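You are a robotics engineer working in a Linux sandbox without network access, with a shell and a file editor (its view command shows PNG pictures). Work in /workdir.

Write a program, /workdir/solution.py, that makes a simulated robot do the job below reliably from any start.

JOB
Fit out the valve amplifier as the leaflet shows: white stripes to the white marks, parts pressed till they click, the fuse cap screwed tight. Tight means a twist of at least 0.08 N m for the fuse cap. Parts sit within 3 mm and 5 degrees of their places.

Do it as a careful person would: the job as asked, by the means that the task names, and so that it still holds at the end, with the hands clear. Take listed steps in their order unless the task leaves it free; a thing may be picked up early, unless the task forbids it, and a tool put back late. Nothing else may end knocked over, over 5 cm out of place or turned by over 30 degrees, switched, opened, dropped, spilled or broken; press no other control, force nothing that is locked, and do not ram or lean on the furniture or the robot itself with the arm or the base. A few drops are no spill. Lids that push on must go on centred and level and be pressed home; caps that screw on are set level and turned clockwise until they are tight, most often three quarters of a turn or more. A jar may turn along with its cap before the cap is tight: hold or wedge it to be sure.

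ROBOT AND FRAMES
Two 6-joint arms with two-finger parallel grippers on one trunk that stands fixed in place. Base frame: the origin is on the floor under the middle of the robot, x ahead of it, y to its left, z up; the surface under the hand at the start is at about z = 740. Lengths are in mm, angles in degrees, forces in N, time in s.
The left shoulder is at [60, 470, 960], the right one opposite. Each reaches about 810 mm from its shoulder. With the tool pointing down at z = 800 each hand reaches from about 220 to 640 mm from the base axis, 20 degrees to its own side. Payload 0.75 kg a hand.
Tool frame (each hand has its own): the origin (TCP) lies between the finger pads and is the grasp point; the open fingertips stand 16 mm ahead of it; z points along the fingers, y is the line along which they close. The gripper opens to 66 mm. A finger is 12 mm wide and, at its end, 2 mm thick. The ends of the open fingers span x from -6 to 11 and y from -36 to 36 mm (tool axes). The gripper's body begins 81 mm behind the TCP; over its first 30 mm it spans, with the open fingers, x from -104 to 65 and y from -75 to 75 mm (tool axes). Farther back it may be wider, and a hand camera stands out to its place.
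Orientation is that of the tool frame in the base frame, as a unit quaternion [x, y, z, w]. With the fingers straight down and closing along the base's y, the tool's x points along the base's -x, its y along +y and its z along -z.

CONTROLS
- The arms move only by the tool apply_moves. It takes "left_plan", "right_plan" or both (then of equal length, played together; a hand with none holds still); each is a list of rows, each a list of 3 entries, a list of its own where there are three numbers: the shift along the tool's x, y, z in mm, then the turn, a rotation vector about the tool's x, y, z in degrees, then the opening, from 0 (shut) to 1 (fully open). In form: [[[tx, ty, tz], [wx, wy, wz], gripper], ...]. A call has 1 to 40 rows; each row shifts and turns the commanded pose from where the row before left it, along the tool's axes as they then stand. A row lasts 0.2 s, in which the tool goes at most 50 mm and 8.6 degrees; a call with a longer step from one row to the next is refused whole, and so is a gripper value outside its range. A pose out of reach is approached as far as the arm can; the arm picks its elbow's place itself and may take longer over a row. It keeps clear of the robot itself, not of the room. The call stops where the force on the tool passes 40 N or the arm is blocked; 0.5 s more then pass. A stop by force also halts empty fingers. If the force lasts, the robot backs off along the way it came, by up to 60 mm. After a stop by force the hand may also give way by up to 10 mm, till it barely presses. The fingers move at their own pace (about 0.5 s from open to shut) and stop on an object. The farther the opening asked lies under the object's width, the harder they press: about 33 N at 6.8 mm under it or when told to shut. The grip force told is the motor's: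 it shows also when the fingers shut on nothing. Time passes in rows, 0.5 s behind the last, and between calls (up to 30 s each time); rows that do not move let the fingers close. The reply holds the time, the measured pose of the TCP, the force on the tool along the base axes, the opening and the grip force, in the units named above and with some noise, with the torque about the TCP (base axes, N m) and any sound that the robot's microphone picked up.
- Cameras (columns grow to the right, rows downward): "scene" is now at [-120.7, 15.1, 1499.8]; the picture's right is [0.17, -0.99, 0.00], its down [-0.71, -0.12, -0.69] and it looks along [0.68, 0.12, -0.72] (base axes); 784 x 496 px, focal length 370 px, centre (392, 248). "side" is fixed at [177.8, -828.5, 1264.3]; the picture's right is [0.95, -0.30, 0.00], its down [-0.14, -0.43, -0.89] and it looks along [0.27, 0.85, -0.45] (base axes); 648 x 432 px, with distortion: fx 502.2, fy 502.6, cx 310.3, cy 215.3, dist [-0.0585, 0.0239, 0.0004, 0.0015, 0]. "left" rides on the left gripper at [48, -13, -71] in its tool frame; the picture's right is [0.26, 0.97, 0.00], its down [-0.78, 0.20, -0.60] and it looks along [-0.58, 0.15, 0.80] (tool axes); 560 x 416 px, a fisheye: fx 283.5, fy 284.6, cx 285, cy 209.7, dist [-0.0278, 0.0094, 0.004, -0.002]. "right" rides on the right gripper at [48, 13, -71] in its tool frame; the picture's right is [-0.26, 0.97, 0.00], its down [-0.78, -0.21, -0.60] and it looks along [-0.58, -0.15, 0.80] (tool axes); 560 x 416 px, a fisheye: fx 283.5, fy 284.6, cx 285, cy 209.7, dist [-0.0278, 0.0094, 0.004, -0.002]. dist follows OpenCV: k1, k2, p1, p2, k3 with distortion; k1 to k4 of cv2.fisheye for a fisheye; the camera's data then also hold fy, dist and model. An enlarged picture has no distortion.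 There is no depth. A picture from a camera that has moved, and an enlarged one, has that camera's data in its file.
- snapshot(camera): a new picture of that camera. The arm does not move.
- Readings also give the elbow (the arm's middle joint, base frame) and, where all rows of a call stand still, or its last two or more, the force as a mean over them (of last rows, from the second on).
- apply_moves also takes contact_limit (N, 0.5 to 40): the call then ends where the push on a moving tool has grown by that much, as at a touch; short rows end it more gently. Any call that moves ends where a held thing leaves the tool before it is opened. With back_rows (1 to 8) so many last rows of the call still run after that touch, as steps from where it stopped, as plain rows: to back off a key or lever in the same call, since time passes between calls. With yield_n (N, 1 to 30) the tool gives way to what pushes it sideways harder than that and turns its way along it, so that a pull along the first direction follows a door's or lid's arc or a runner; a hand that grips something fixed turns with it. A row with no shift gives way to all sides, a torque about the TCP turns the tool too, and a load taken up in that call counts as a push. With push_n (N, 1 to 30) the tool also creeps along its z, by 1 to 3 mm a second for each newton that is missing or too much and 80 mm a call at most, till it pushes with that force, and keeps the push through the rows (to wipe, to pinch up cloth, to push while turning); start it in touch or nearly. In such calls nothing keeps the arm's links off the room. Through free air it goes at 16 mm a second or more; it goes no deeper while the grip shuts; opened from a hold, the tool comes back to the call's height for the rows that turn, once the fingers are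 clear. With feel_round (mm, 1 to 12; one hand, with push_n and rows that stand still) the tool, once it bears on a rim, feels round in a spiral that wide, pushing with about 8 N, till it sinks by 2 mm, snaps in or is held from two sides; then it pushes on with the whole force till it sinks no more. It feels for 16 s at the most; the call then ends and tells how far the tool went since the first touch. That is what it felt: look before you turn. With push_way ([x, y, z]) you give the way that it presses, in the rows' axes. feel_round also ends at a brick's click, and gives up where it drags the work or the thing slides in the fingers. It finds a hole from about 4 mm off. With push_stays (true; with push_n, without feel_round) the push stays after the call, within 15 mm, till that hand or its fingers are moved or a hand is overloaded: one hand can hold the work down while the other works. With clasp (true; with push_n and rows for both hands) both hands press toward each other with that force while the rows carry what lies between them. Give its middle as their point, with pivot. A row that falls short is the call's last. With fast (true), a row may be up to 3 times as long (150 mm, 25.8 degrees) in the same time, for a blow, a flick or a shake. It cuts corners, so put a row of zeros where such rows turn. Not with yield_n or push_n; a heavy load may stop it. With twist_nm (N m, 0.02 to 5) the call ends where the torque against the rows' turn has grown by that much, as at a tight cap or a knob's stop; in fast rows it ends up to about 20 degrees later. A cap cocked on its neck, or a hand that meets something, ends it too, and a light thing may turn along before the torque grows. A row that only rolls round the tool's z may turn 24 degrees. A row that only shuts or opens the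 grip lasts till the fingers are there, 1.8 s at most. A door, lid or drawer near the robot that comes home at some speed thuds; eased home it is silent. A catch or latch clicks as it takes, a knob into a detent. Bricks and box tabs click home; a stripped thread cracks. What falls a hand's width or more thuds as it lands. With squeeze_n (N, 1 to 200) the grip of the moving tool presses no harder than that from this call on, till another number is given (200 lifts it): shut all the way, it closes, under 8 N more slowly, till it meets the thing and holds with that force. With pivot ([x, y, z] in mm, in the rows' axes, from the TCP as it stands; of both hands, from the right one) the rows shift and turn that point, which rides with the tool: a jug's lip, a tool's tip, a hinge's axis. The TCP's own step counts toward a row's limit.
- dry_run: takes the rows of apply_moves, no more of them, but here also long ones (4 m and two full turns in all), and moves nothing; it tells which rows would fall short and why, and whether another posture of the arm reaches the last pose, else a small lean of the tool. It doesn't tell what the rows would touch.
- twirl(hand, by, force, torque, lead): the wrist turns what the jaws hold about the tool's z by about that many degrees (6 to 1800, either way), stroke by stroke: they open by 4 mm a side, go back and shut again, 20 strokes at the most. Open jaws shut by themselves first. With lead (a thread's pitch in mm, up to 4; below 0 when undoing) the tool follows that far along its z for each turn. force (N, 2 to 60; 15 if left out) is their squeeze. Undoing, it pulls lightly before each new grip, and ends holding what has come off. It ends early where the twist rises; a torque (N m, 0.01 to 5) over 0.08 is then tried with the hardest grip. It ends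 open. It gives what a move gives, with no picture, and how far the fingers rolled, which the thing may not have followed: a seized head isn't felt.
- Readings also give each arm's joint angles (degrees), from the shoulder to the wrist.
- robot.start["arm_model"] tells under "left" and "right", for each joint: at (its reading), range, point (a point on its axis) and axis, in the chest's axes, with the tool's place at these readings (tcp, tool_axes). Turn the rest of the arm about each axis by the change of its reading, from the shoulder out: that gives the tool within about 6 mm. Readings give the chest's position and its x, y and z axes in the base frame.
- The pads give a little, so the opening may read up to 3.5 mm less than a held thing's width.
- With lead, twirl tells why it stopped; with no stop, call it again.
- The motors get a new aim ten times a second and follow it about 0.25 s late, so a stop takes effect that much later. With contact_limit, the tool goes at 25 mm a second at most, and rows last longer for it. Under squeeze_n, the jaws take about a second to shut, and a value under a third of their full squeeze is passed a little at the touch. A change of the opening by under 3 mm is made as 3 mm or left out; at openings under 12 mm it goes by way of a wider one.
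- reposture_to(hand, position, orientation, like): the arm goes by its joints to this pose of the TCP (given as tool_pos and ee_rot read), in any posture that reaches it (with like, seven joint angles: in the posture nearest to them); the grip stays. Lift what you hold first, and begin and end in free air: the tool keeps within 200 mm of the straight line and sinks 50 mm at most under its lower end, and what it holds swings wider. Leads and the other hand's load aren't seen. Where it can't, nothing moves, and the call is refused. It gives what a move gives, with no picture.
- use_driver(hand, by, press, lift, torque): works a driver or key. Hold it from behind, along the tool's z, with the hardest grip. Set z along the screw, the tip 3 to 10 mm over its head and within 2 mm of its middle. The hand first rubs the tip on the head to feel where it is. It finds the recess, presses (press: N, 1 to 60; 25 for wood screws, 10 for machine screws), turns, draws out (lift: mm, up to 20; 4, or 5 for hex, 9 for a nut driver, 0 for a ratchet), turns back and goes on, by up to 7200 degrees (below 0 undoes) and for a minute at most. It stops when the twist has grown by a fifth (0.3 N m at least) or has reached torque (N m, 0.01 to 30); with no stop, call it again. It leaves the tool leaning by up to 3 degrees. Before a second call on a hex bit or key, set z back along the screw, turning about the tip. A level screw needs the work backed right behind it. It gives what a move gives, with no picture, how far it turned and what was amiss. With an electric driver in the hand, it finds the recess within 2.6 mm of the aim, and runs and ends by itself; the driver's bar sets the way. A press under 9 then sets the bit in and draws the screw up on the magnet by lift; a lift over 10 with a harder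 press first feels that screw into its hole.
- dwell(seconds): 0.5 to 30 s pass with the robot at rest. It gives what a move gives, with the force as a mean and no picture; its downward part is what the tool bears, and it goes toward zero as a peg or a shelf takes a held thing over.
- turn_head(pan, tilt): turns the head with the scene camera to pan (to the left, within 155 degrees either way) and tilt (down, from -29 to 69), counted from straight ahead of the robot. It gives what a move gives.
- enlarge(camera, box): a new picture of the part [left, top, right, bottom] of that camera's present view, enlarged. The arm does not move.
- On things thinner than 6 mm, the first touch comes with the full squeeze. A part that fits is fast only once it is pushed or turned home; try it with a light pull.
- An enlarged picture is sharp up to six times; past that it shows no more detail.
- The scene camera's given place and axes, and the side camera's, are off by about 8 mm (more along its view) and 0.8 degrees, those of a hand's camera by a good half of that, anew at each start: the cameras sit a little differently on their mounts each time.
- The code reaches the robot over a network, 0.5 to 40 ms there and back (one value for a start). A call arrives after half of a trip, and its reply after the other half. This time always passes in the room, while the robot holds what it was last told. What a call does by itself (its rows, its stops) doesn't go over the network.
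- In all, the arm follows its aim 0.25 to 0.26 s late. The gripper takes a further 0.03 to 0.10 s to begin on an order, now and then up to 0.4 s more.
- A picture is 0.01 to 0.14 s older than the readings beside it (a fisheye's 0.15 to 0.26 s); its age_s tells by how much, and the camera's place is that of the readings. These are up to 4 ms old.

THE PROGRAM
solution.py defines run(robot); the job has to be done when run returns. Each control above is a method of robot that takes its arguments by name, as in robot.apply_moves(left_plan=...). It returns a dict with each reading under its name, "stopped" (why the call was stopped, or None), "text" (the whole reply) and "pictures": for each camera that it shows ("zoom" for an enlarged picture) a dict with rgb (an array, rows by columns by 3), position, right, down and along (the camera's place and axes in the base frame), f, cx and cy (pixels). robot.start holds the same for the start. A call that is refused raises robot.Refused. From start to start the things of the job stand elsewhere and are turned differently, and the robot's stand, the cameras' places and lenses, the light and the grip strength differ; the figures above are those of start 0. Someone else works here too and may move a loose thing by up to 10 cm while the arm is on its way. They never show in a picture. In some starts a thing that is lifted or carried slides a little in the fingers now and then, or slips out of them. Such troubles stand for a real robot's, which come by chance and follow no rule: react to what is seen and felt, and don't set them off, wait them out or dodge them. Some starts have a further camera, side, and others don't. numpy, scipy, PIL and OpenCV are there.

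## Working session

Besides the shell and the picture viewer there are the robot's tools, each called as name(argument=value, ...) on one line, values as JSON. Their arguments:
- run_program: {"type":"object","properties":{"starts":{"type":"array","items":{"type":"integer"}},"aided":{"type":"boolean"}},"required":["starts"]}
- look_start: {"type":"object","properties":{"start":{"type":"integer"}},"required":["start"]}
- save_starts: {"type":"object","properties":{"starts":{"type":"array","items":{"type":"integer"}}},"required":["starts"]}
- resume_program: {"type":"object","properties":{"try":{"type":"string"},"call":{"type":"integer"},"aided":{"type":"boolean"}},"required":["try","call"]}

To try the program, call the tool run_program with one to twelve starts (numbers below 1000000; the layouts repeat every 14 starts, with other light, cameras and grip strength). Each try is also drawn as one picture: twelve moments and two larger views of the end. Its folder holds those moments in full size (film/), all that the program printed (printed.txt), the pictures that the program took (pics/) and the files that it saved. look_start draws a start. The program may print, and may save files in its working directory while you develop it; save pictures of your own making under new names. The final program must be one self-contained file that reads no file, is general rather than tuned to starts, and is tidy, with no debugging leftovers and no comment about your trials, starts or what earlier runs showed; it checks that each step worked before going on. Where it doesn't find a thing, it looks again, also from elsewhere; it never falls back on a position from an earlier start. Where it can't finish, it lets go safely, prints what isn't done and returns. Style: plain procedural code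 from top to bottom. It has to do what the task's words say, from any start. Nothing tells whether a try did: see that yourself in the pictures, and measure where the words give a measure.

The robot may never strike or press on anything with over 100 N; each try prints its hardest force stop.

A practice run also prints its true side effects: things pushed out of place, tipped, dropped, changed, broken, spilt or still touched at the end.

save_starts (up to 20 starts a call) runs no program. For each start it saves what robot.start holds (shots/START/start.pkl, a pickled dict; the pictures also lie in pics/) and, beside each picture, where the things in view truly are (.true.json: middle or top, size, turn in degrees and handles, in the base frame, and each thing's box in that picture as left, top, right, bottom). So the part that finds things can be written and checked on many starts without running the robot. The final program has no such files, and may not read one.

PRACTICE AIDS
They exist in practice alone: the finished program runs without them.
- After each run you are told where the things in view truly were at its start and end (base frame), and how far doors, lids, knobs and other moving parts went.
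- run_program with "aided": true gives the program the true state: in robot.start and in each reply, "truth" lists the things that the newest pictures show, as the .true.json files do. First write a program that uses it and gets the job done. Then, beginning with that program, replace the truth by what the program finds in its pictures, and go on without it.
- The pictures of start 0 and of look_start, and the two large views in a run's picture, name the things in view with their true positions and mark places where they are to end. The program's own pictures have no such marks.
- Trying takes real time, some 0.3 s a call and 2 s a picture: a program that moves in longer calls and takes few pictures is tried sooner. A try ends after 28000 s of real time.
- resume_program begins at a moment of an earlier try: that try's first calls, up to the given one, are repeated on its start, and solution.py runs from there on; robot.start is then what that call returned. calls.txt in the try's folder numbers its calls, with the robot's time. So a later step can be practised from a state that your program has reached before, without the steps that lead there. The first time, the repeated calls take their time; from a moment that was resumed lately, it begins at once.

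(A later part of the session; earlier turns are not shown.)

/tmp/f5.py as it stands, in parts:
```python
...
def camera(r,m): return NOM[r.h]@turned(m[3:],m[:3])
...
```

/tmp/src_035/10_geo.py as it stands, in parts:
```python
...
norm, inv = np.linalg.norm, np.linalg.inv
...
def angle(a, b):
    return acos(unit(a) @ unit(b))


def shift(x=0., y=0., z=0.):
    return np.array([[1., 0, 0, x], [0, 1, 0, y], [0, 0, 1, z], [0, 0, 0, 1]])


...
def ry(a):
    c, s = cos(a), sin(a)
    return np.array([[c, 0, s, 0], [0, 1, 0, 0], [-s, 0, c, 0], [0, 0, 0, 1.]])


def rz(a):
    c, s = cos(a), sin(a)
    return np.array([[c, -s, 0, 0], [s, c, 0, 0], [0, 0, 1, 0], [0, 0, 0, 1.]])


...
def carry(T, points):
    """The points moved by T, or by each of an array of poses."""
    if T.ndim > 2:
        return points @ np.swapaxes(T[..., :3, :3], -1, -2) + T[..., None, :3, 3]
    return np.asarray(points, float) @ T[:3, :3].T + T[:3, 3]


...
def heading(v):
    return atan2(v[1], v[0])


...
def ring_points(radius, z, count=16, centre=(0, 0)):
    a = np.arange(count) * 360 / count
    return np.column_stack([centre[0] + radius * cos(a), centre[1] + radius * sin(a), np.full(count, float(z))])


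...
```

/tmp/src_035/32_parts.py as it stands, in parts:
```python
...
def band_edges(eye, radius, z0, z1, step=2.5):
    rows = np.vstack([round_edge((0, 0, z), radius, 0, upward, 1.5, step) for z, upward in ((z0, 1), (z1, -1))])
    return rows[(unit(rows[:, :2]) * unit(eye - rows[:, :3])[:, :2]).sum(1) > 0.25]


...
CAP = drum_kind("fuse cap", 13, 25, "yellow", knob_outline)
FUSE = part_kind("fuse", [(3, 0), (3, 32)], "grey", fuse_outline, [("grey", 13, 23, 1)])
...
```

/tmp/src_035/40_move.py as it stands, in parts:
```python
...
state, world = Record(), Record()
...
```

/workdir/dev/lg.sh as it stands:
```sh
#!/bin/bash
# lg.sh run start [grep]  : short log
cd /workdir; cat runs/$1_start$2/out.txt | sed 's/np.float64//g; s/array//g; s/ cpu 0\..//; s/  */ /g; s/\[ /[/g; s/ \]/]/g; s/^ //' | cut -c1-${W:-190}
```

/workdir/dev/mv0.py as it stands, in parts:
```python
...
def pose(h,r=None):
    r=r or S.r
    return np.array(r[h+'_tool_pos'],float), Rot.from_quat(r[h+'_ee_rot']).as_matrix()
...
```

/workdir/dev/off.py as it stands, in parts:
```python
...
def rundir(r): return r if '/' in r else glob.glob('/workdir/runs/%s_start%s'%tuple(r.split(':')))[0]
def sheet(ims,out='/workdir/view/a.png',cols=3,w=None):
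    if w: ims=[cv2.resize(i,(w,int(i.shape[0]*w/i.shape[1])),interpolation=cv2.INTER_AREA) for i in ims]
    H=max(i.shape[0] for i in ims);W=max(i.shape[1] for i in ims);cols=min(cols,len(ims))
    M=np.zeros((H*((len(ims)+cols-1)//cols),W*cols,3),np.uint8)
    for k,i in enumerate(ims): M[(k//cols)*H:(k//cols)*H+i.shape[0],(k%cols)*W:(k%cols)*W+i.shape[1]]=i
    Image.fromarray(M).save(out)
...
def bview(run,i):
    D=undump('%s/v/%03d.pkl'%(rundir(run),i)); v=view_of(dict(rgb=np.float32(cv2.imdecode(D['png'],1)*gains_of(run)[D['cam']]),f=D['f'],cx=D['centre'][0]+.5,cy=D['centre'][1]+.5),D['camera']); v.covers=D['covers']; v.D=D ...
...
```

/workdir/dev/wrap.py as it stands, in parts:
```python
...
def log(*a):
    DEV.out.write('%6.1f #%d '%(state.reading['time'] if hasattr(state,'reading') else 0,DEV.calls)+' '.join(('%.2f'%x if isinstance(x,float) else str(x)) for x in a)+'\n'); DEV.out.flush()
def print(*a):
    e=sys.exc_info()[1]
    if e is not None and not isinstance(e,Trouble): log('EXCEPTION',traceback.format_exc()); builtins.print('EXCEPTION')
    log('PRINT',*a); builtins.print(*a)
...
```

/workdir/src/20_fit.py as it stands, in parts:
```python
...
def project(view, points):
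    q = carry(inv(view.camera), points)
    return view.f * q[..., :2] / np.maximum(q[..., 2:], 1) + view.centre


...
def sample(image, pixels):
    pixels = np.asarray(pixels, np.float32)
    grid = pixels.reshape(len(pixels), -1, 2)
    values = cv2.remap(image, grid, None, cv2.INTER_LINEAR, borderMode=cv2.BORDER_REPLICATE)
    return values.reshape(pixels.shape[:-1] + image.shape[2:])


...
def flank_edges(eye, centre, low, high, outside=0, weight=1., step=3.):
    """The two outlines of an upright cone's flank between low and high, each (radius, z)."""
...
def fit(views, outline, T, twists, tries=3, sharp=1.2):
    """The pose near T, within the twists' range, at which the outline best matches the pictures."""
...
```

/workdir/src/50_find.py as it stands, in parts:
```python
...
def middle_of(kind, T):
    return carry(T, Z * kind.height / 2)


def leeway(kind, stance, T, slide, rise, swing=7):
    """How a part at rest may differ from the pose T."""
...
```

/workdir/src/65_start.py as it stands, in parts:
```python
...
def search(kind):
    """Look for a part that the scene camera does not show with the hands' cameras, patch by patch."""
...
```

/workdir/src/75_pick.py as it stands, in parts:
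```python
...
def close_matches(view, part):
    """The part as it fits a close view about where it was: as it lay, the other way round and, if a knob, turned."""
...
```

View /workdir/view/a.png

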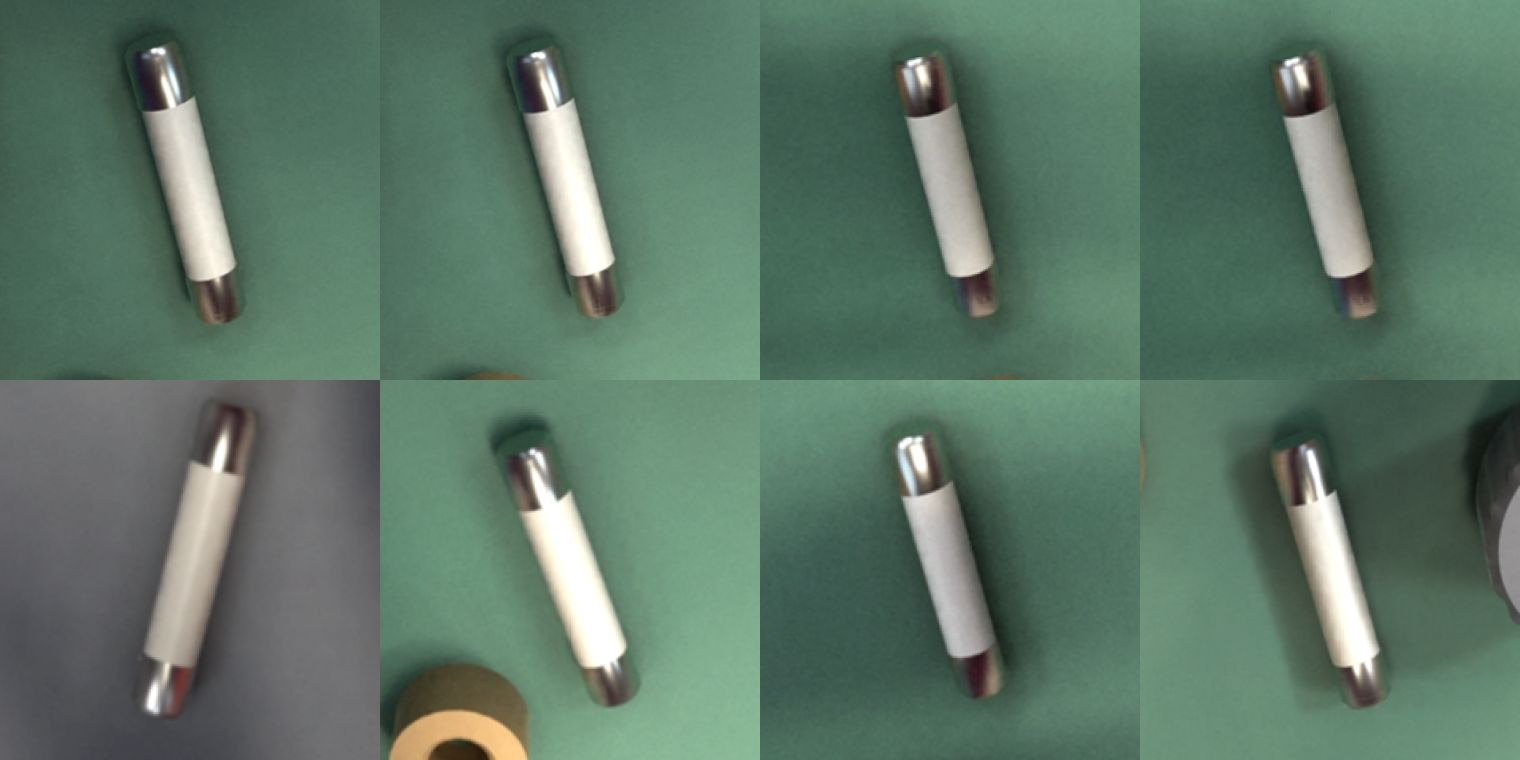

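```bash
cd /workdir; export OMP_NUM_THREADS=1 OPENBLAS_NUM_THREADS=1; cat > /tmp/f2.py <<'E'
exec(open('/workdir/dev/off.py').read())
L=[]
for s in (154,155,156,158,160,161,164):
    r='036:%d'%s
    for l in open(rundir(r)+'/out.txt'):
        m=re.search(r'look_closely v(\d+) fuse lying',l)
        if m:
            i=int(m.group(1)); v=bview(r,i)
            if v.D['by']!='part_view': continue
            world.chassis=v.D['chassis']
            p=[q for q in v.D['loose'] if q.kind is FUSE][0]
            f=max(close_matches(v,p),key=lambda g:g.edges*g.score)
            mid=middle_of(FUSE,f.pose); z=middle_of(FUSE,p.pose)[2]; z=751 if z>747 else 743
            ray=mid-v.camera[:3,3]; c=mid+ray*(z-mid[2])/ray[2]
            T=shift(*c)@rz(heading(f.pose[:3,2]))@ry(90)@shift(z=-16)
            best=[]
            for rad in np.arange(2.7,3.3,.05):
                def ol(eye): return np.vstack([flank_edges(eye,(0,0),(rad,7.5),(rad,24.5),-1,1,1)])
                g=fit([v],ol,T,leeway(FUSE,'lying',T,1,.01,5)*np.array([1,1,1,0.01,1])[:,None],0,.7); best.append((round(g.score,2),round(rad,2)))
            b1=max(best); best=[]
            for h in np.arange(8.5,10,.1):
                def ol(eye): return np.vstack([flank_edges(eye,(0,0),(b1[1],7.5),(b1[1],24.5),-1,.3,1),band_edges(eye,b1[1],16-h,16+h,.5)])
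                g=fit([v],ol,T,leeway(FUSE,'lying',T,1,.01,5)*np.array([1,1,1,0.01,1])[:,None],0,.7); best.append((round(g.score,2),round(h,2)))
            print(s,i,b1,max(best),c)
E
python /tmp/f2.py
```

```text
154 70 (np.float64(0.99), np.float64(2.95)) (np.float64(0.7), np.float64(9.9)) [ 525.1 -186.3  751. ]
154 78 (np.float64(0.99), np.float64(2.95)) (np.float64(0.62), np.float64(9.9)) [ 525.4 -186.2  751. ]
156 66 (np.float64(0.98), np.float64(3.0)) (np.float64(0.59), np.float64(9.2)) [ 520.3 -190.9  751. ]
156 74 (np.float64(0.99), np.float64(3.0)) (np.float64(0.59), np.float64(9.1)) [ 519.8 -189.   751. ]
156 84 (np.float64(0.96), np.float64(3.0)) (np.float64(0.51), np.float64(9.7)) [415.9 194.6 743. ]
158 77 (np.float64(0.97), np.float64(2.85)) (np.float64(0.68), np.float64(9.9)) [ 529.2 -194.2  751. ]
161 73 (np.float64(0.98), np.float64(3.0)) (np.float64(0.89), np.float64(9.9)) [ 485.7 -199.7  751. ]
164 64 (np.float64(0.98), np.float64(2.95)) (np.float64(0.62), np.float64(9.9)) [ 527.  -171.4  751. ]
```

```bash
cd /workdir; export OMP_NUM_THREADS=1 OPENBLAS_NUM_THREADS=1; sed -i 's/np.arange(8.5,10,.1)/np.arange(9.5,11.5,.1)/; s/band_edges(eye,b1\[1\],16-h,16+h,.5)\])/band_edges(eye,b1[1],16-h,16+h,.5)])/; s/np.array(\[1,1,1,0.01,1\])\[:,None\],0,.7); best.append((round(g.score,2),round(h/np.array([1,1,1,0.01,1])[:,None],4,.7); best.append((round(g.score,2),round(h/' /tmp/f2.py; python /tmp/f2.py
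```

```text
154 70 (np.float64(0.99), np.float64(2.95)) (np.float64(0.87), np.float64(10.0)) [ 525.1 -186.3  751. ]
154 78 (np.float64(0.99), np.float64(2.95)) (np.float64(0.87), np.float64(10.0)) [ 525.4 -186.2  751. ]
156 66 (np.float64(0.98), np.float64(3.0)) (np.float64(0.94), np.float64(10.1)) [ 520.3 -190.9  751. ]
156 74 (np.float64(0.99), np.float64(3.0)) (np.float64(0.93), np.float64(10.1)) [ 519.8 -189.   751. ]
156 84 (np.float64(0.96), np.float64(3.0)) (np.float64(0.72), np.float64(10.1)) [415.9 194.6 743. ]
158 77 (np.float64(0.97), np.float64(2.85)) (np.float64(0.79), np.float64(10.0)) [ 529.2 -194.2  751. ]
161 73 (np.float64(0.98), np.float64(3.0)) (np.float64(0.89), np.float64(9.9)) [ 485.7 -199.7  751. ]
164 64 (np.float64(0.98), np.float64(2.95)) (np.float64(0.67), np.float64(10.0)) [ 527.  -171.4  751. ]
```

```bash
cd /workdir; for s in 158 160; do W=260 sh dev/lg.sh 036 $s | awk '/DROPPED fuse cap/,/does not go into/' | grep -v -E "check_chassis|PRINT|CHECKP|bear_down|chassis_fit" | head -32; done; for s in 154 155 156 157 159 161 164 166; do sh dev/lg.sh 036 $s | grep -E "DROPPED (fuse cap|black|grey)"; done
```

```text
428.7 #272 DROPPED fuse cap 4 [([638.0, -356.0, 761.0], 83, 90)]
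428.7 #272 TROUBLE dropped on purpose in ['run', 'limited', 'fit_part', 'fit_part', 'take', 'dropping']
430.8 #281 survey 14s 13 of 13 capacit/l82(690,-286) capacit/l71(675,-215) black k/s76(461,-289) brown-b/l66(541,164) large v/l55(489,222) large v/l47(702,397) screen/l69(445,418) screen/s49(458,323) small v/l56(586,442) small v/l48(602,366) grey kn/s79(419,-1
430.8 #281 ======== JOB 2 fuse cap
430.8 #281 make_room [] 
450.9 #283 look_closely v96 fuse cap lying 70/70l 66/66l moved [-6. 2. 5.] 3
457.3 #288 close_on ['right', (26.0)] (True, 24.9)
459.2 #289 pick_up [] ('fuse cap', 'right', 'z7 t90 turn-93', 'cost 0.5', False, ([643.4, -354.3, 760.3]), 'q', ([10.6, 58.1, 45.1, 2.4, 73.2, 16.8]))
459.2 #289 plan_handover ['right'] ('z15 t-0 turn180', 'cost 1.5', ([420., 28., 1006.])) cpu 1.7
465.2 #291 fit v97 right load_seen score 0.67 sup 28 moved [0.1 0.3 -0.4 -0.4 0.4 0.]
465.2 #291 lies_as_it_did ['right'] (True, (0.67), 'z8 t90 turn-93')
471.1 #293 fit v98 left hand_over score 0.82 sup 32 moved [0.9 -1. 1.6 1.5 -1.9 0.]
476.5 #297 close_on ['left', (26.0)] (True, 24.9)
498.6 #305 set_down ['left'] [415. 172.6 740.] cpu 1.2
498.6 #305 make_room [] 
500.2 #307 look_closely v99 fuse cap standing 75/59s 56/44i moved [2. -1. 2.] 0
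506.6 #312 close_on ['left', (26.0)] (True, 24.9)
508.5 #313 pick_up [] ('fuse cap', 'left', 'z15 t-0 turn180', 'cost 0.3', True, ([417.2, 171.8, 742.3]), 'q', ([39.4, 34.7, 91.8, -0.1, 53.5, 129.5]))
514.9 #314 line_up ['left'] ('z15 t0 turn180', 'q', ([66.8, 44.7, 59.1, 0. , 76.4, -27.6]))
514.9 #317 fit v101 left load_seen score 0.71 sup 29 moved [-0.2 1. -1.6 1.1 0.8 0.]
514.9 #317 LOAD views 2 foot [0.9 1.6 34.9] lean [0.5 -0.6] change [-0.2 1. -1.6 1.1 0.8 0.]
521.7 #322 sinks_past ['left', 20] False
523.4 #326 fit v104 left load_seen score 0.71 sup 29 moved [-0.1 0.1 -0.1 0.1 0.2 0.]
523.4 #326 LOAD views 2 foot [1.2 0.1 28.5] lean [0.2 -0.] change [-0.1 0.1 -0.1 0.1 0.2 0.]
530.0 #331 sinks_past ['left', 20] False
531.7 #335 fit v107 left load_seen score 0.71 sup 30 moved [-0. -0.1 0. -0.1 0. -0.]
531.7 #335 LOAD views 2 foot [-1. -0.5 32.7] lean [0.1 0.2] change [-0. -0.1 0. -0.1 0. -0.]
537.4 #339 sinks_past ['left', 20] False
539.1 #343 fit v110 left load_seen score 0.71 sup 29 moved [0. 0.1 -0.1 0.1 -0.1 0.]
539.1 #343 LOAD views 2 foot [0.7 -1.1 33.7] lean [0. -0.3] change [0. 0.1 -0.1 0.1 -0.1 0.]
548.4 #351 sinks_past ['left', 20] False
550.1 #355 fit v113 left load_seen score 0.69 sup 29 moved [-0. -0. 0. -0. 0. -0.]
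449.9 #269 DROPPED fuse cap 3 [([600.0, -130.0, 763.0], -10, 78)]
449.9 #269 TROUBLE dropped on purpose in ['run', 'limited', 'fit_part', 'fit_part', 'take', 'dropping']
452.4 #278 survey 12s 13 of 13 capacit/l83(711,-285) capacit/l79(653,-200) black k/s74(379,-345) brown-b/l48(707,391) large v/l61(533,491) large v/l54(692,225) screen/l79(482,336) screen/l66(351,429) small v/l65(554,272) small v/l64(633,440) grey kn/s81(460,-3
452.4 #278 ======== JOB 2 fuse cap
452.4 #278 make_room [] 
471.1 #280 look_closely v98 fuse cap lying 68/68l 66/66l moved [2. 5. -0.] 166
475.7 #283 close_on ['right', (26.0)] (True, 24.4)
477.6 #284 pick_up [] ('fuse cap', 'right', 'z8 t80 turn92', 'cost 2.5', False, ([611.8, -116.1, 762.9]), 'q', ([29.3, 60.9, 40.7, 11.4, 59.7, -41.]))
477.6 #284 plan_handover ['right'] None cpu 5.7
490.9 #289 set_down ['right'] [475.8 -192.6 760.4]
490.9 #289 make_room [] 
492.6 #291 look_closely v99 fuse cap lying 77/77l 66/66l moved [-4. 2. 1.] 1
499.0 #296 close_on ['right', (26.0)] (True, 24.8)
500.8 #297 pick_up [] ('fuse cap', 'right', 'z7 t90 turn92', 'cost 0.4', False, ([471.3, -190.6, 761.8]), 'q', ([34.3, 38.5, 83.4, -0.3, 56.1, 4.3]))
500.8 #297 plan_handover ['right'] ('z15 t-18 turn180', 'cost 3.9', ([419.9, 28. , 1003.8])) cpu 1.1
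506.6 #299 fit v100 right load_seen score 0.67 sup 28 moved [-0.8 -0.3 -2.3 -0.7 2.6 0.]
506.6 #299 lies_as_it_did ['right'] (True, (0.67), 'z7 t87 turn92')
510.5 #301 fit v101 left hand_over score 0.82 sup 34 moved [1.9 0.5 1.7 0.9 -0.9 -0.]
515.0 #304 close_on ['left', (26.0)] (True, 24.8)
531.3 #312 set_down ['left'] [515. 51.2 740.] cpu 1.0
531.3 #312 make_room [] 
532.7 #314 look_closely v102 fuse cap standing 78/66s 61/50i moved [1. -1. 2.] 0
537.3 #317 close_on ['left', (26.0)] (True, 24.8)
539.2 #318 pick_up [] ('fuse cap', 'left', 'z15 t-18 turn180', 'cost 1.8', True, ([516.3, 50.6, 741.6]), 'q', ([46.8, 58.2, 47.8, -15. , 62.1, 52.1]))
542.4 #319 line_up ['left'] ('z14 t-18 turn180', 'q', ([56.9, 53.2, 46. , 1.7, 63.4, -4.8]))
542.4 #322 fit v104 left load_seen score 0.55 sup 27 moved [-0.1 1.4 -0.4 0.7 -0. 0.]
542.4 #322 LOAD views 2 foot [-0.8 -1.7 28.9] lean [0. 0.2] change [-0.1 1.4 -0.4 0.7 -0. 0.]
552.2 #330 sinks_past ['left', 20] False
553.9 #334 fit v107 left load_seen score 0.55 sup 26 moved [0.2 0. 0. 0.1 -0.3 -0.]
553.9 #334 LOAD views 2 foot [-0.1 -0.2 31.7] lean [-0.3 0.2] change [0.2 0. 0. 0.1 -0.3 -0.]
562.8 #342 sinks_past ['left', 20] False
564.5 #346 fit v110 left load_seen score 0.60 sup 29 moved [-0.1 0.1 -0.1 -0. 0. 0.]
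366.2 #217 DROPPED fuse cap 2 [([643.0, -234.0, 760.0], -147, 0)]
434.7 #262 DROPPED black knob 3 [([303.0, -254.0, 749.0], 99, 0)]
506.5 #310 DROPPED grey knob 3 [([311.0, -138.0, 749.0], -17, 0), ([423.0, -368.0, 757.0], -35, 0)]
402.5 #240 DROPPED fuse cap 3 [([614.0, -394.0, 760.0], -103, 0)]
467.3 #286 DROPPED black knob 4 [([479.0, -292.0, 757.0], 82, 0)]
536.7 #331 DROPPED grey knob 3 [([369.0, -164.0, 749.0], 31, 0), ([471.0, -340.0, 757.0], 39, 0)]
394.3 #237 DROPPED fuse cap 2 [([478.0, -321.0, 761.0], 48, 90)]
684.3 #417 DROPPED black knob 4 [([471.0, -273.0, 757.0], -152, 0)]
760.0 #468 DROPPED grey knob 4 [([422.0, -145.0, 757.0], 15, 0), ([275.0, -265.0, 749.0], 11, 0)]
355.0 #210 DROPPED fuse cap 2 [([584.0, -361.0, 761.0], 116, 90)]
468.3 #278 DROPPED black knob 2 [([289.0, -303.0, 749.0], 92, 0)]
539.4 #321 DROPPED grey knob 4 [([492.0, -164.0, 757.0], -149, 0), ([427.0, -378.0, 757.0], -145, 0)]
406.2 #264 DROPPED fuse cap 3 [([583.0, -207.0, 761.0], -10, 90)]
530.6 #342 DROPPED black knob 2 [([481.0, -291.0, 757.0], -37, 0)]
601.5 #388 DROPPED grey knob 3 [([377.0, -173.0, 749.0], 120, 0), ([460.0, -364.0, 757.0], -122, 0)]
399.0 #249 DROPPED fuse cap 3 [([538.0, -335.0, 761.0], 151, 90)]
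516.7 #323 DROPPED black knob 4 [([454.0, -338.0, 757.0], 108, 0)]
599.9 #384 DROPPED grey knob 3 [([395.0, -117.0, 749.0], 61, 0), ([435.0, -409.0, 757.0], -37, 0)]
391.9 #235 DROPPED fuse cap 3 [([628.0, -221.0, 760.0], 176, 0)]
454.9 #279 DROPPED black knob 4 [([433.0, -335.0, 757.0], 15, 0)]
523.1 #328 DROPPED grey knob 3 [([483.0, -220.0, 757.0], 39, 0), ([345.0, -365.0, 749.0], -108, 0)]
329.7 #201 DROPPED fuse cap 2 [([619.0, -304.0, 760.0], -21, 0)]
390.8 #246 DROPPED black knob 3 [([430.0, -295.0, 760.0], -90, 9)]
458.5 #293 DROPPED grey knob 2 [([311.0, -122.0, 749.0], 67, 0), ([453.0, -378.0, 757.0], 125, 0)]
```

```bash
cd /workdir; export OMP_NUM_THREADS=1; python dev/sv.py raw 036:158:96,97,98,99,101 036:160:98,99,100,101,102 w=310 c=5
```

```text
(no output)
```

View /workdir/view/a.png

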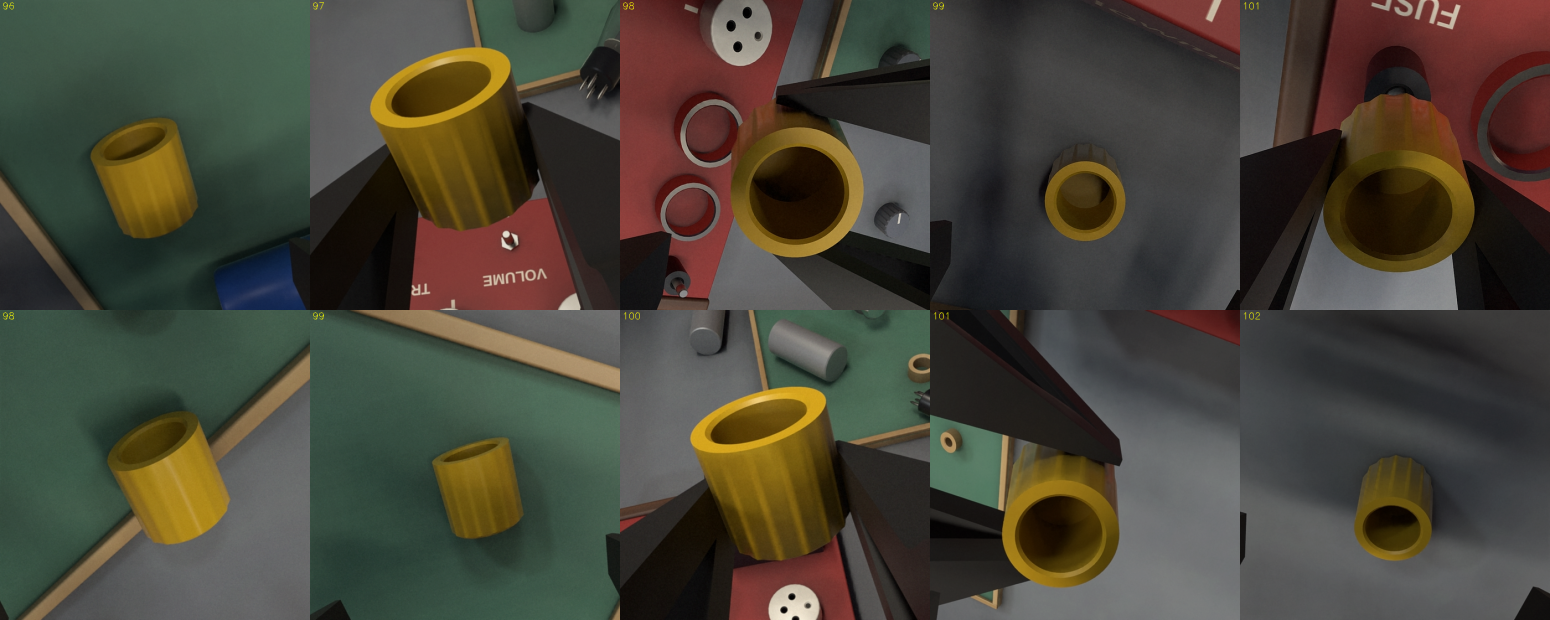

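```bash
cd /workdir; export OMP_NUM_THREADS=1 OPENBLAS_NUM_THREADS=1; cat > /tmp/f3.py <<'E'
exec(open('/workdir/dev/off.py').read())
ims=[]
for d in sorted(glob.glob('/workdir/runs/03[56]_start*')):
    if not os.path.exists(d+'/out.txt'): continue
    for l in open(d+'/out.txt'):
        m=re.search(r'look_closely v(\d+) fuse cap (\w+)',l)
        if m:
            i=int(m.group(1)); v=bview(d,i)
            if v.D['by']!='part_view': continue
            world.chassis=v.D['chassis']
            p=[q for q in v.D['loose'] if q.kind is CAP][0]
            f=max(close_matches(v,p),key=lambda g:g.edges*g.score)
            T=f.pose; eye=carry(inv(T),v.camera[:3,3]); z=0 if eye[2]<12 else 25
            L=lambda r: np.log(sample(v.rgb,project(v,carry(T,ring_points(r,z,24))))[:,:2].mean(-1)+10)
            ring=L(11.2); inner=np.r_[L(3),L(5.5),L(7.5)]
            print(d[-12:],i,f.stance,'view %.0f'%(90-angle(eye-Z*z,Z*(1 if z else -1))),'ring-inner %.2f'%(np.median(ring)-np.percentile(inner,30)),'pair %.2f'%np.percentile(np.abs(ring-L(7.5)),60),'%.2f'%f.score)
            c=project(v,middle_of(CAP,f.pose)).astype(int); h=int(24*v.f/norm(v.camera[:3,3]-f.pose[:3,3]))
            crop=cv2.getRectSubPix(np.clip(v.raw*1.3,0,255).astype(np.uint8),(2*h,2*h),(float(c[0]),float(c[1]))); crop=cv2.resize(crop,(170,170)); cv2.putText(crop,'%s:%d'%(d[-3:],i),(2,12),0,.45,(255,255,255),1); ims.append(crop)
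sheet(ims,cols=9)
E
python /tmp/f3.py
```

```text
035_start140 54 standing view 40 ring-inner 0.14 pair 0.03 0.71
035_start141 55 standing view 72 ring-inner 0.07 pair 0.03 0.65
035_start141 56 standing view 67 ring-inner -0.00 pair 0.01 0.66
035_start141 64 standing view 63 ring-inner 0.12 pair 0.07 0.57
035_start143 54 standing view 63 ring-inner -0.00 pair 0.01 0.59
035_start144 63 standing view 71 ring-inner 0.10 pair 0.05 0.56
035_start145 64 standing view 37 ring-inner -0.00 pair 0.01 0.67
035_start145 65 standing view 69 ring-inner 0.01 pair 0.02 0.71
035_start148 55 standing view 71 ring-inner 0.06 pair 0.05 0.67
035_start149 61 standing view 72 ring-inner 0.06 pair 0.05 0.65
035_start151 59 standing view 60 ring-inner -0.01 pair 0.02 0.65
035_start153 53 standing view 70 ring-inner 0.02 pair 0.02 0.62
036_start154 79 standing view 33 ring-inner 0.01 pair 0.01 0.67
036_start154 87 standing view 33 ring-inner 0.04 pair 0.01 0.68
036_start155 78 standing view 65 ring-inner 0.19 pair 0.08 0.64
036_start156 85 standing view 69 ring-inner -0.02 pair 0.03 0.66
036_start156 93 lying view -0 ring-inner 0.02 pair 0.04 0.66
036_start156 96 standing view 72 ring-inner 1.54 pair 1.23 0.54
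036_start157 71 standing view 66 ring-inner 0.01 pair 0.01 0.66
036_start157 79 lying view 12 ring-inner 0.02 pair 0.02 0.81
036_start157 82 standing view 57 ring-inner -0.00 pair 0.03 0.57
036_start158 96 lying view 19 ring-inner -0.05 pair 0.29 0.71
036_start158 99 standing view 70 ring-inner 0.87 pair 0.86 0.60
036_start159 90 standing view 58 ring-inner 0.02 pair 0.02 0.61
036_start159 100 lying view 11 ring-inner -0.02 pair 0.05 0.73
036_start159 103 standing view 67 ring-inner 0.04 pair 0.02 0.68
036_start160 90 standing view 45 ring-inner -0.01 pair 0.02 0.64
036_start160 98 lying view 24 ring-inner 0.09 pair 0.27 0.69
036_start160 99 lying view 8 ring-inner 0.16 pair 0.19 0.77
036_start160 102 standing view 52 ring-inner 1.29 pair 1.16 0.66
036_start161 83 standing view 71 ring-inner 0.02 pair 0.02 0.65
036_start161 93 lying view 17 ring-inner 0.50 pair 0.52 0.68
036_start164 83 standing view 20 ring-inner 0.01 pair 0.00 0.76
036_start164 91 standing view 19 ring-inner 0.01 pair 0.01 0.74
036_start166 70 standing view 67 ring-inner 0.20 pair 0.09 0.59
036_start166 78 standing view 67 ring-inner 0.19 pair 0.10 0.62
```

View /workdir/view/a.png

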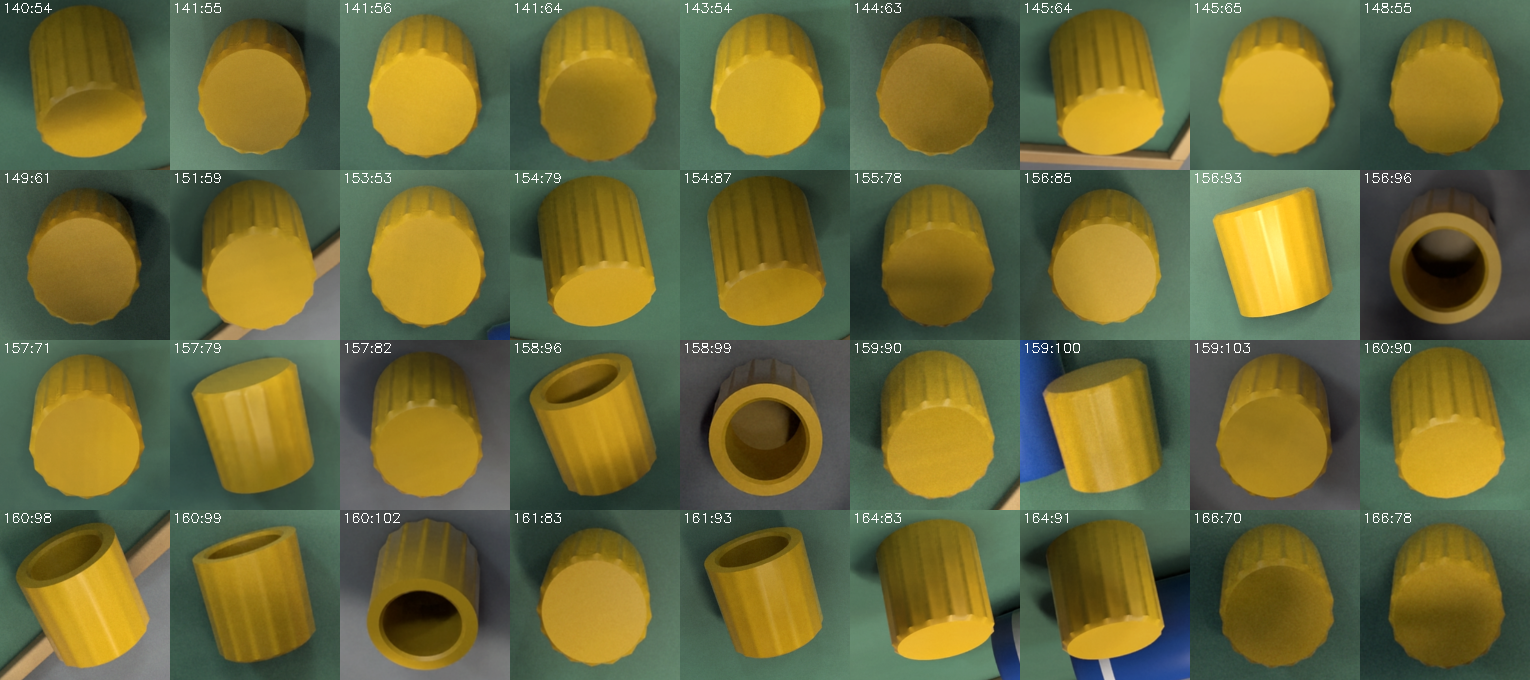

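```bash
cd /workdir; for s in 161; do W=260 sh dev/lg.sh 036 $s | awk '/DROPPED grey/,/END cpu/' | grep -v -E "check_chassis|PRINT|CHECKP|chassis_fit" ; done; grep -h "TRUE END.*knob" runs/03[1-6]_*/out.txt | sed 's/.*TRUE END//' | awk '{print $1, $(NF-2)}' | tr '\n' ';'
```

```text
599.9 #384 DROPPED grey knob 3 [([395.0, -117.0, 749.0], 61, 0), ([435.0, -409.0, 757.0], -37, 0)]
599.9 #384 TROUBLE dropped on purpose in ['run', 'limited', 'fit_part', 'fit_part', 'take', 'dropping']
602.1 #393 survey 10s 11 of 11 capacit/l90(625,-394) capacit/l74(682,-339) brown-b/l55(736,466) large v/l48(544,301) large v/l43(618,512) screen/l68(473,342) screen/l53(315,195) small v/l63(658,350) small v/l55(584,332) grey kn/s80(429,-409) grey kn/s73(391,-1
602.1 #393 ======== JOB 13 grey knob
602.1 #393 make_room [] 
620.7 #395 look_closely v132 grey knob standing 87/58s 87/58s 87/58s moved [1. -2. -1.] 0
628.5 #401 close_on ['right', (25.0)] (True, 24.0)
630.4 #402 pick_up [] ('grey knob', 'right', 'z12 t-42 turn-60', 'cost 10.2', True, ([430.7, -411.5, 746.5]), 'q', ([4.8, 48. , 77. , 7.7, 96.3, -170.5])) cpu 1.2
637.3 #403 line_up ['right'] ('z12 t-42 turn-60', 'q', ([60.1, 59. , 45.4, -27.8, 40.6, 42.4]))
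637.3 #406 fit v134 right load_seen score 0.48 sup 31 moved [0.3 -0.2 -0.7 -0.3 0.2 -5.2]
637.3 #406 twist -5.0
637.3 #406 LOAD views 2 foot [3.8 -3.4 26.6] lean [-0.2 -0.3] change [0.3 -0.2 -0.7 -0.3 0.2 -5.2]
644.7 #412 bear_down ['right', 9.5, 0] (([0.3, -0.2, 12.6, 0.2, -0.2, 0.1]), 'F', ([-4.9, -6. , 7.9]), 'w', 23.7)
645.8 #413 bear_down ['right', 9.5, 2] (([1.1, 0.3, 8.7, -0.1, -0.3, -0.2]), 'F', ([-0.1, -0.5, 4.2]), 'w', 23.7)
645.8 #413 sinks_past ['right', 13] True
645.8 #416 fit v137 right load_seen score 0.64 sup 41 moved [0.2 0.3 0.1 1.3 -1.1 -5.1]
645.8 #416 twist -5.3
645.8 #416 LOAD views 2 foot [1.3 0.7 8.7] lean [-1.5 -1.3] change [0.2 0.3 0.1 1.3 -1.1 -5.1]
648.5 #417 bear_down ['right', -2] (([0.5, -0.4, 1.7, 0. , 0. , 0.]), 'F', ([-1.6, -0.3, 10.]), 'w', 23.7)
650.0 #418 bear_down ['right', (-3.3), 5] (([0.7, -0.5, 1.3, -0.3, -0. , -0.1]), 'F', ([-0.5, 0.7, 13.]), 'w', 23.7)
650.0 #419 TEXT apply_moves None heard: snap
651.4 #419 bear_down ['right', (-3.7), 10] (([0.8, -0.4, 0.7, -0.8, -0.7, -0.5]), 'F', ([-4.3, -6.2, 15.5]), 'w', 23.7)
652.3 #420 bear_down ['right', (0.2), 5] (([0.7, -0.1, 0.8, -0.6, -0.7, -0.6]), 'F', ([1.4, 3.3, 5.7]), 'w', 23.7)
652.3 #420 press_home ['right'] heard: snap
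655.6 #423 TRUE END grey knob foot [0.2 -0.2 0.] yaw -9.00 tilt 0
662.2 #426 END cpu 156.79
black 0.00;grey 0.00;black 0.00;grey -2.00;black 1.00;grey 0.00;black 0.00;grey -2.00;black -1.00;grey -1.00;black 0.00;grey -2.00;black 0.00;grey 0.00;black 0.00;grey -9.00;black 0.00;grey 0.00;black 0.00;grey 0.00;
```

```bash
cd /workdir; export OMP_NUM_THREADS=1; python dev/sv.py 036:161:132,134,135,137 raw 036:161:132,134,135,137 w=390 c=4; grep -h "twist" runs/03[1-6]_*/out.txt | grep -v stroke | awk '{print $NF}' | tr '\n' ' '
```

```text
0.3 0.1 0.0 -0.0 0.3 -0.0 -0.1 0.2 0.1 0.2 -0.4 0.0 -0.2 1.5 -1.0 0.0 0.2 0.8 0.0 1.0 -0.2 0.4 -0.1 20.9 0.1 -0.4 0.0 -0.1 0.0 -0.0 -0.4 -0.3 -0.0 0.1 0.1 0.4 -0.1 0.6 -0.4 -0.1 0.1 2.2 -0.1 1.1 0.0 0.2 -0.1 0.4 0.2 -0.1 0.3 -0.9 0.2 -0.3 0.1 -0.0 13.1 0.1 0.7 0.3 0.2 -0.1 -0.8 22.2 0.3 0.6 -0.4 1.7 0.0 0.6 0.1 0.9 -0.3 -0.3 0.3 0.1 0.3 1.2 0.0 0.5 -0.5 19.1 2.2 -0.2 0.1 0.1 0.3 -0.6 0.0 0.7 -0.1 -0.3 0.3 2.3 0.4 0.1 0.1 0.6 0.0 -0.0 -0.4 0.1 -5.0 -5.3 1.0 0.4 0.1 0.2 0.5 -0.2 -0.1 0.2 
```

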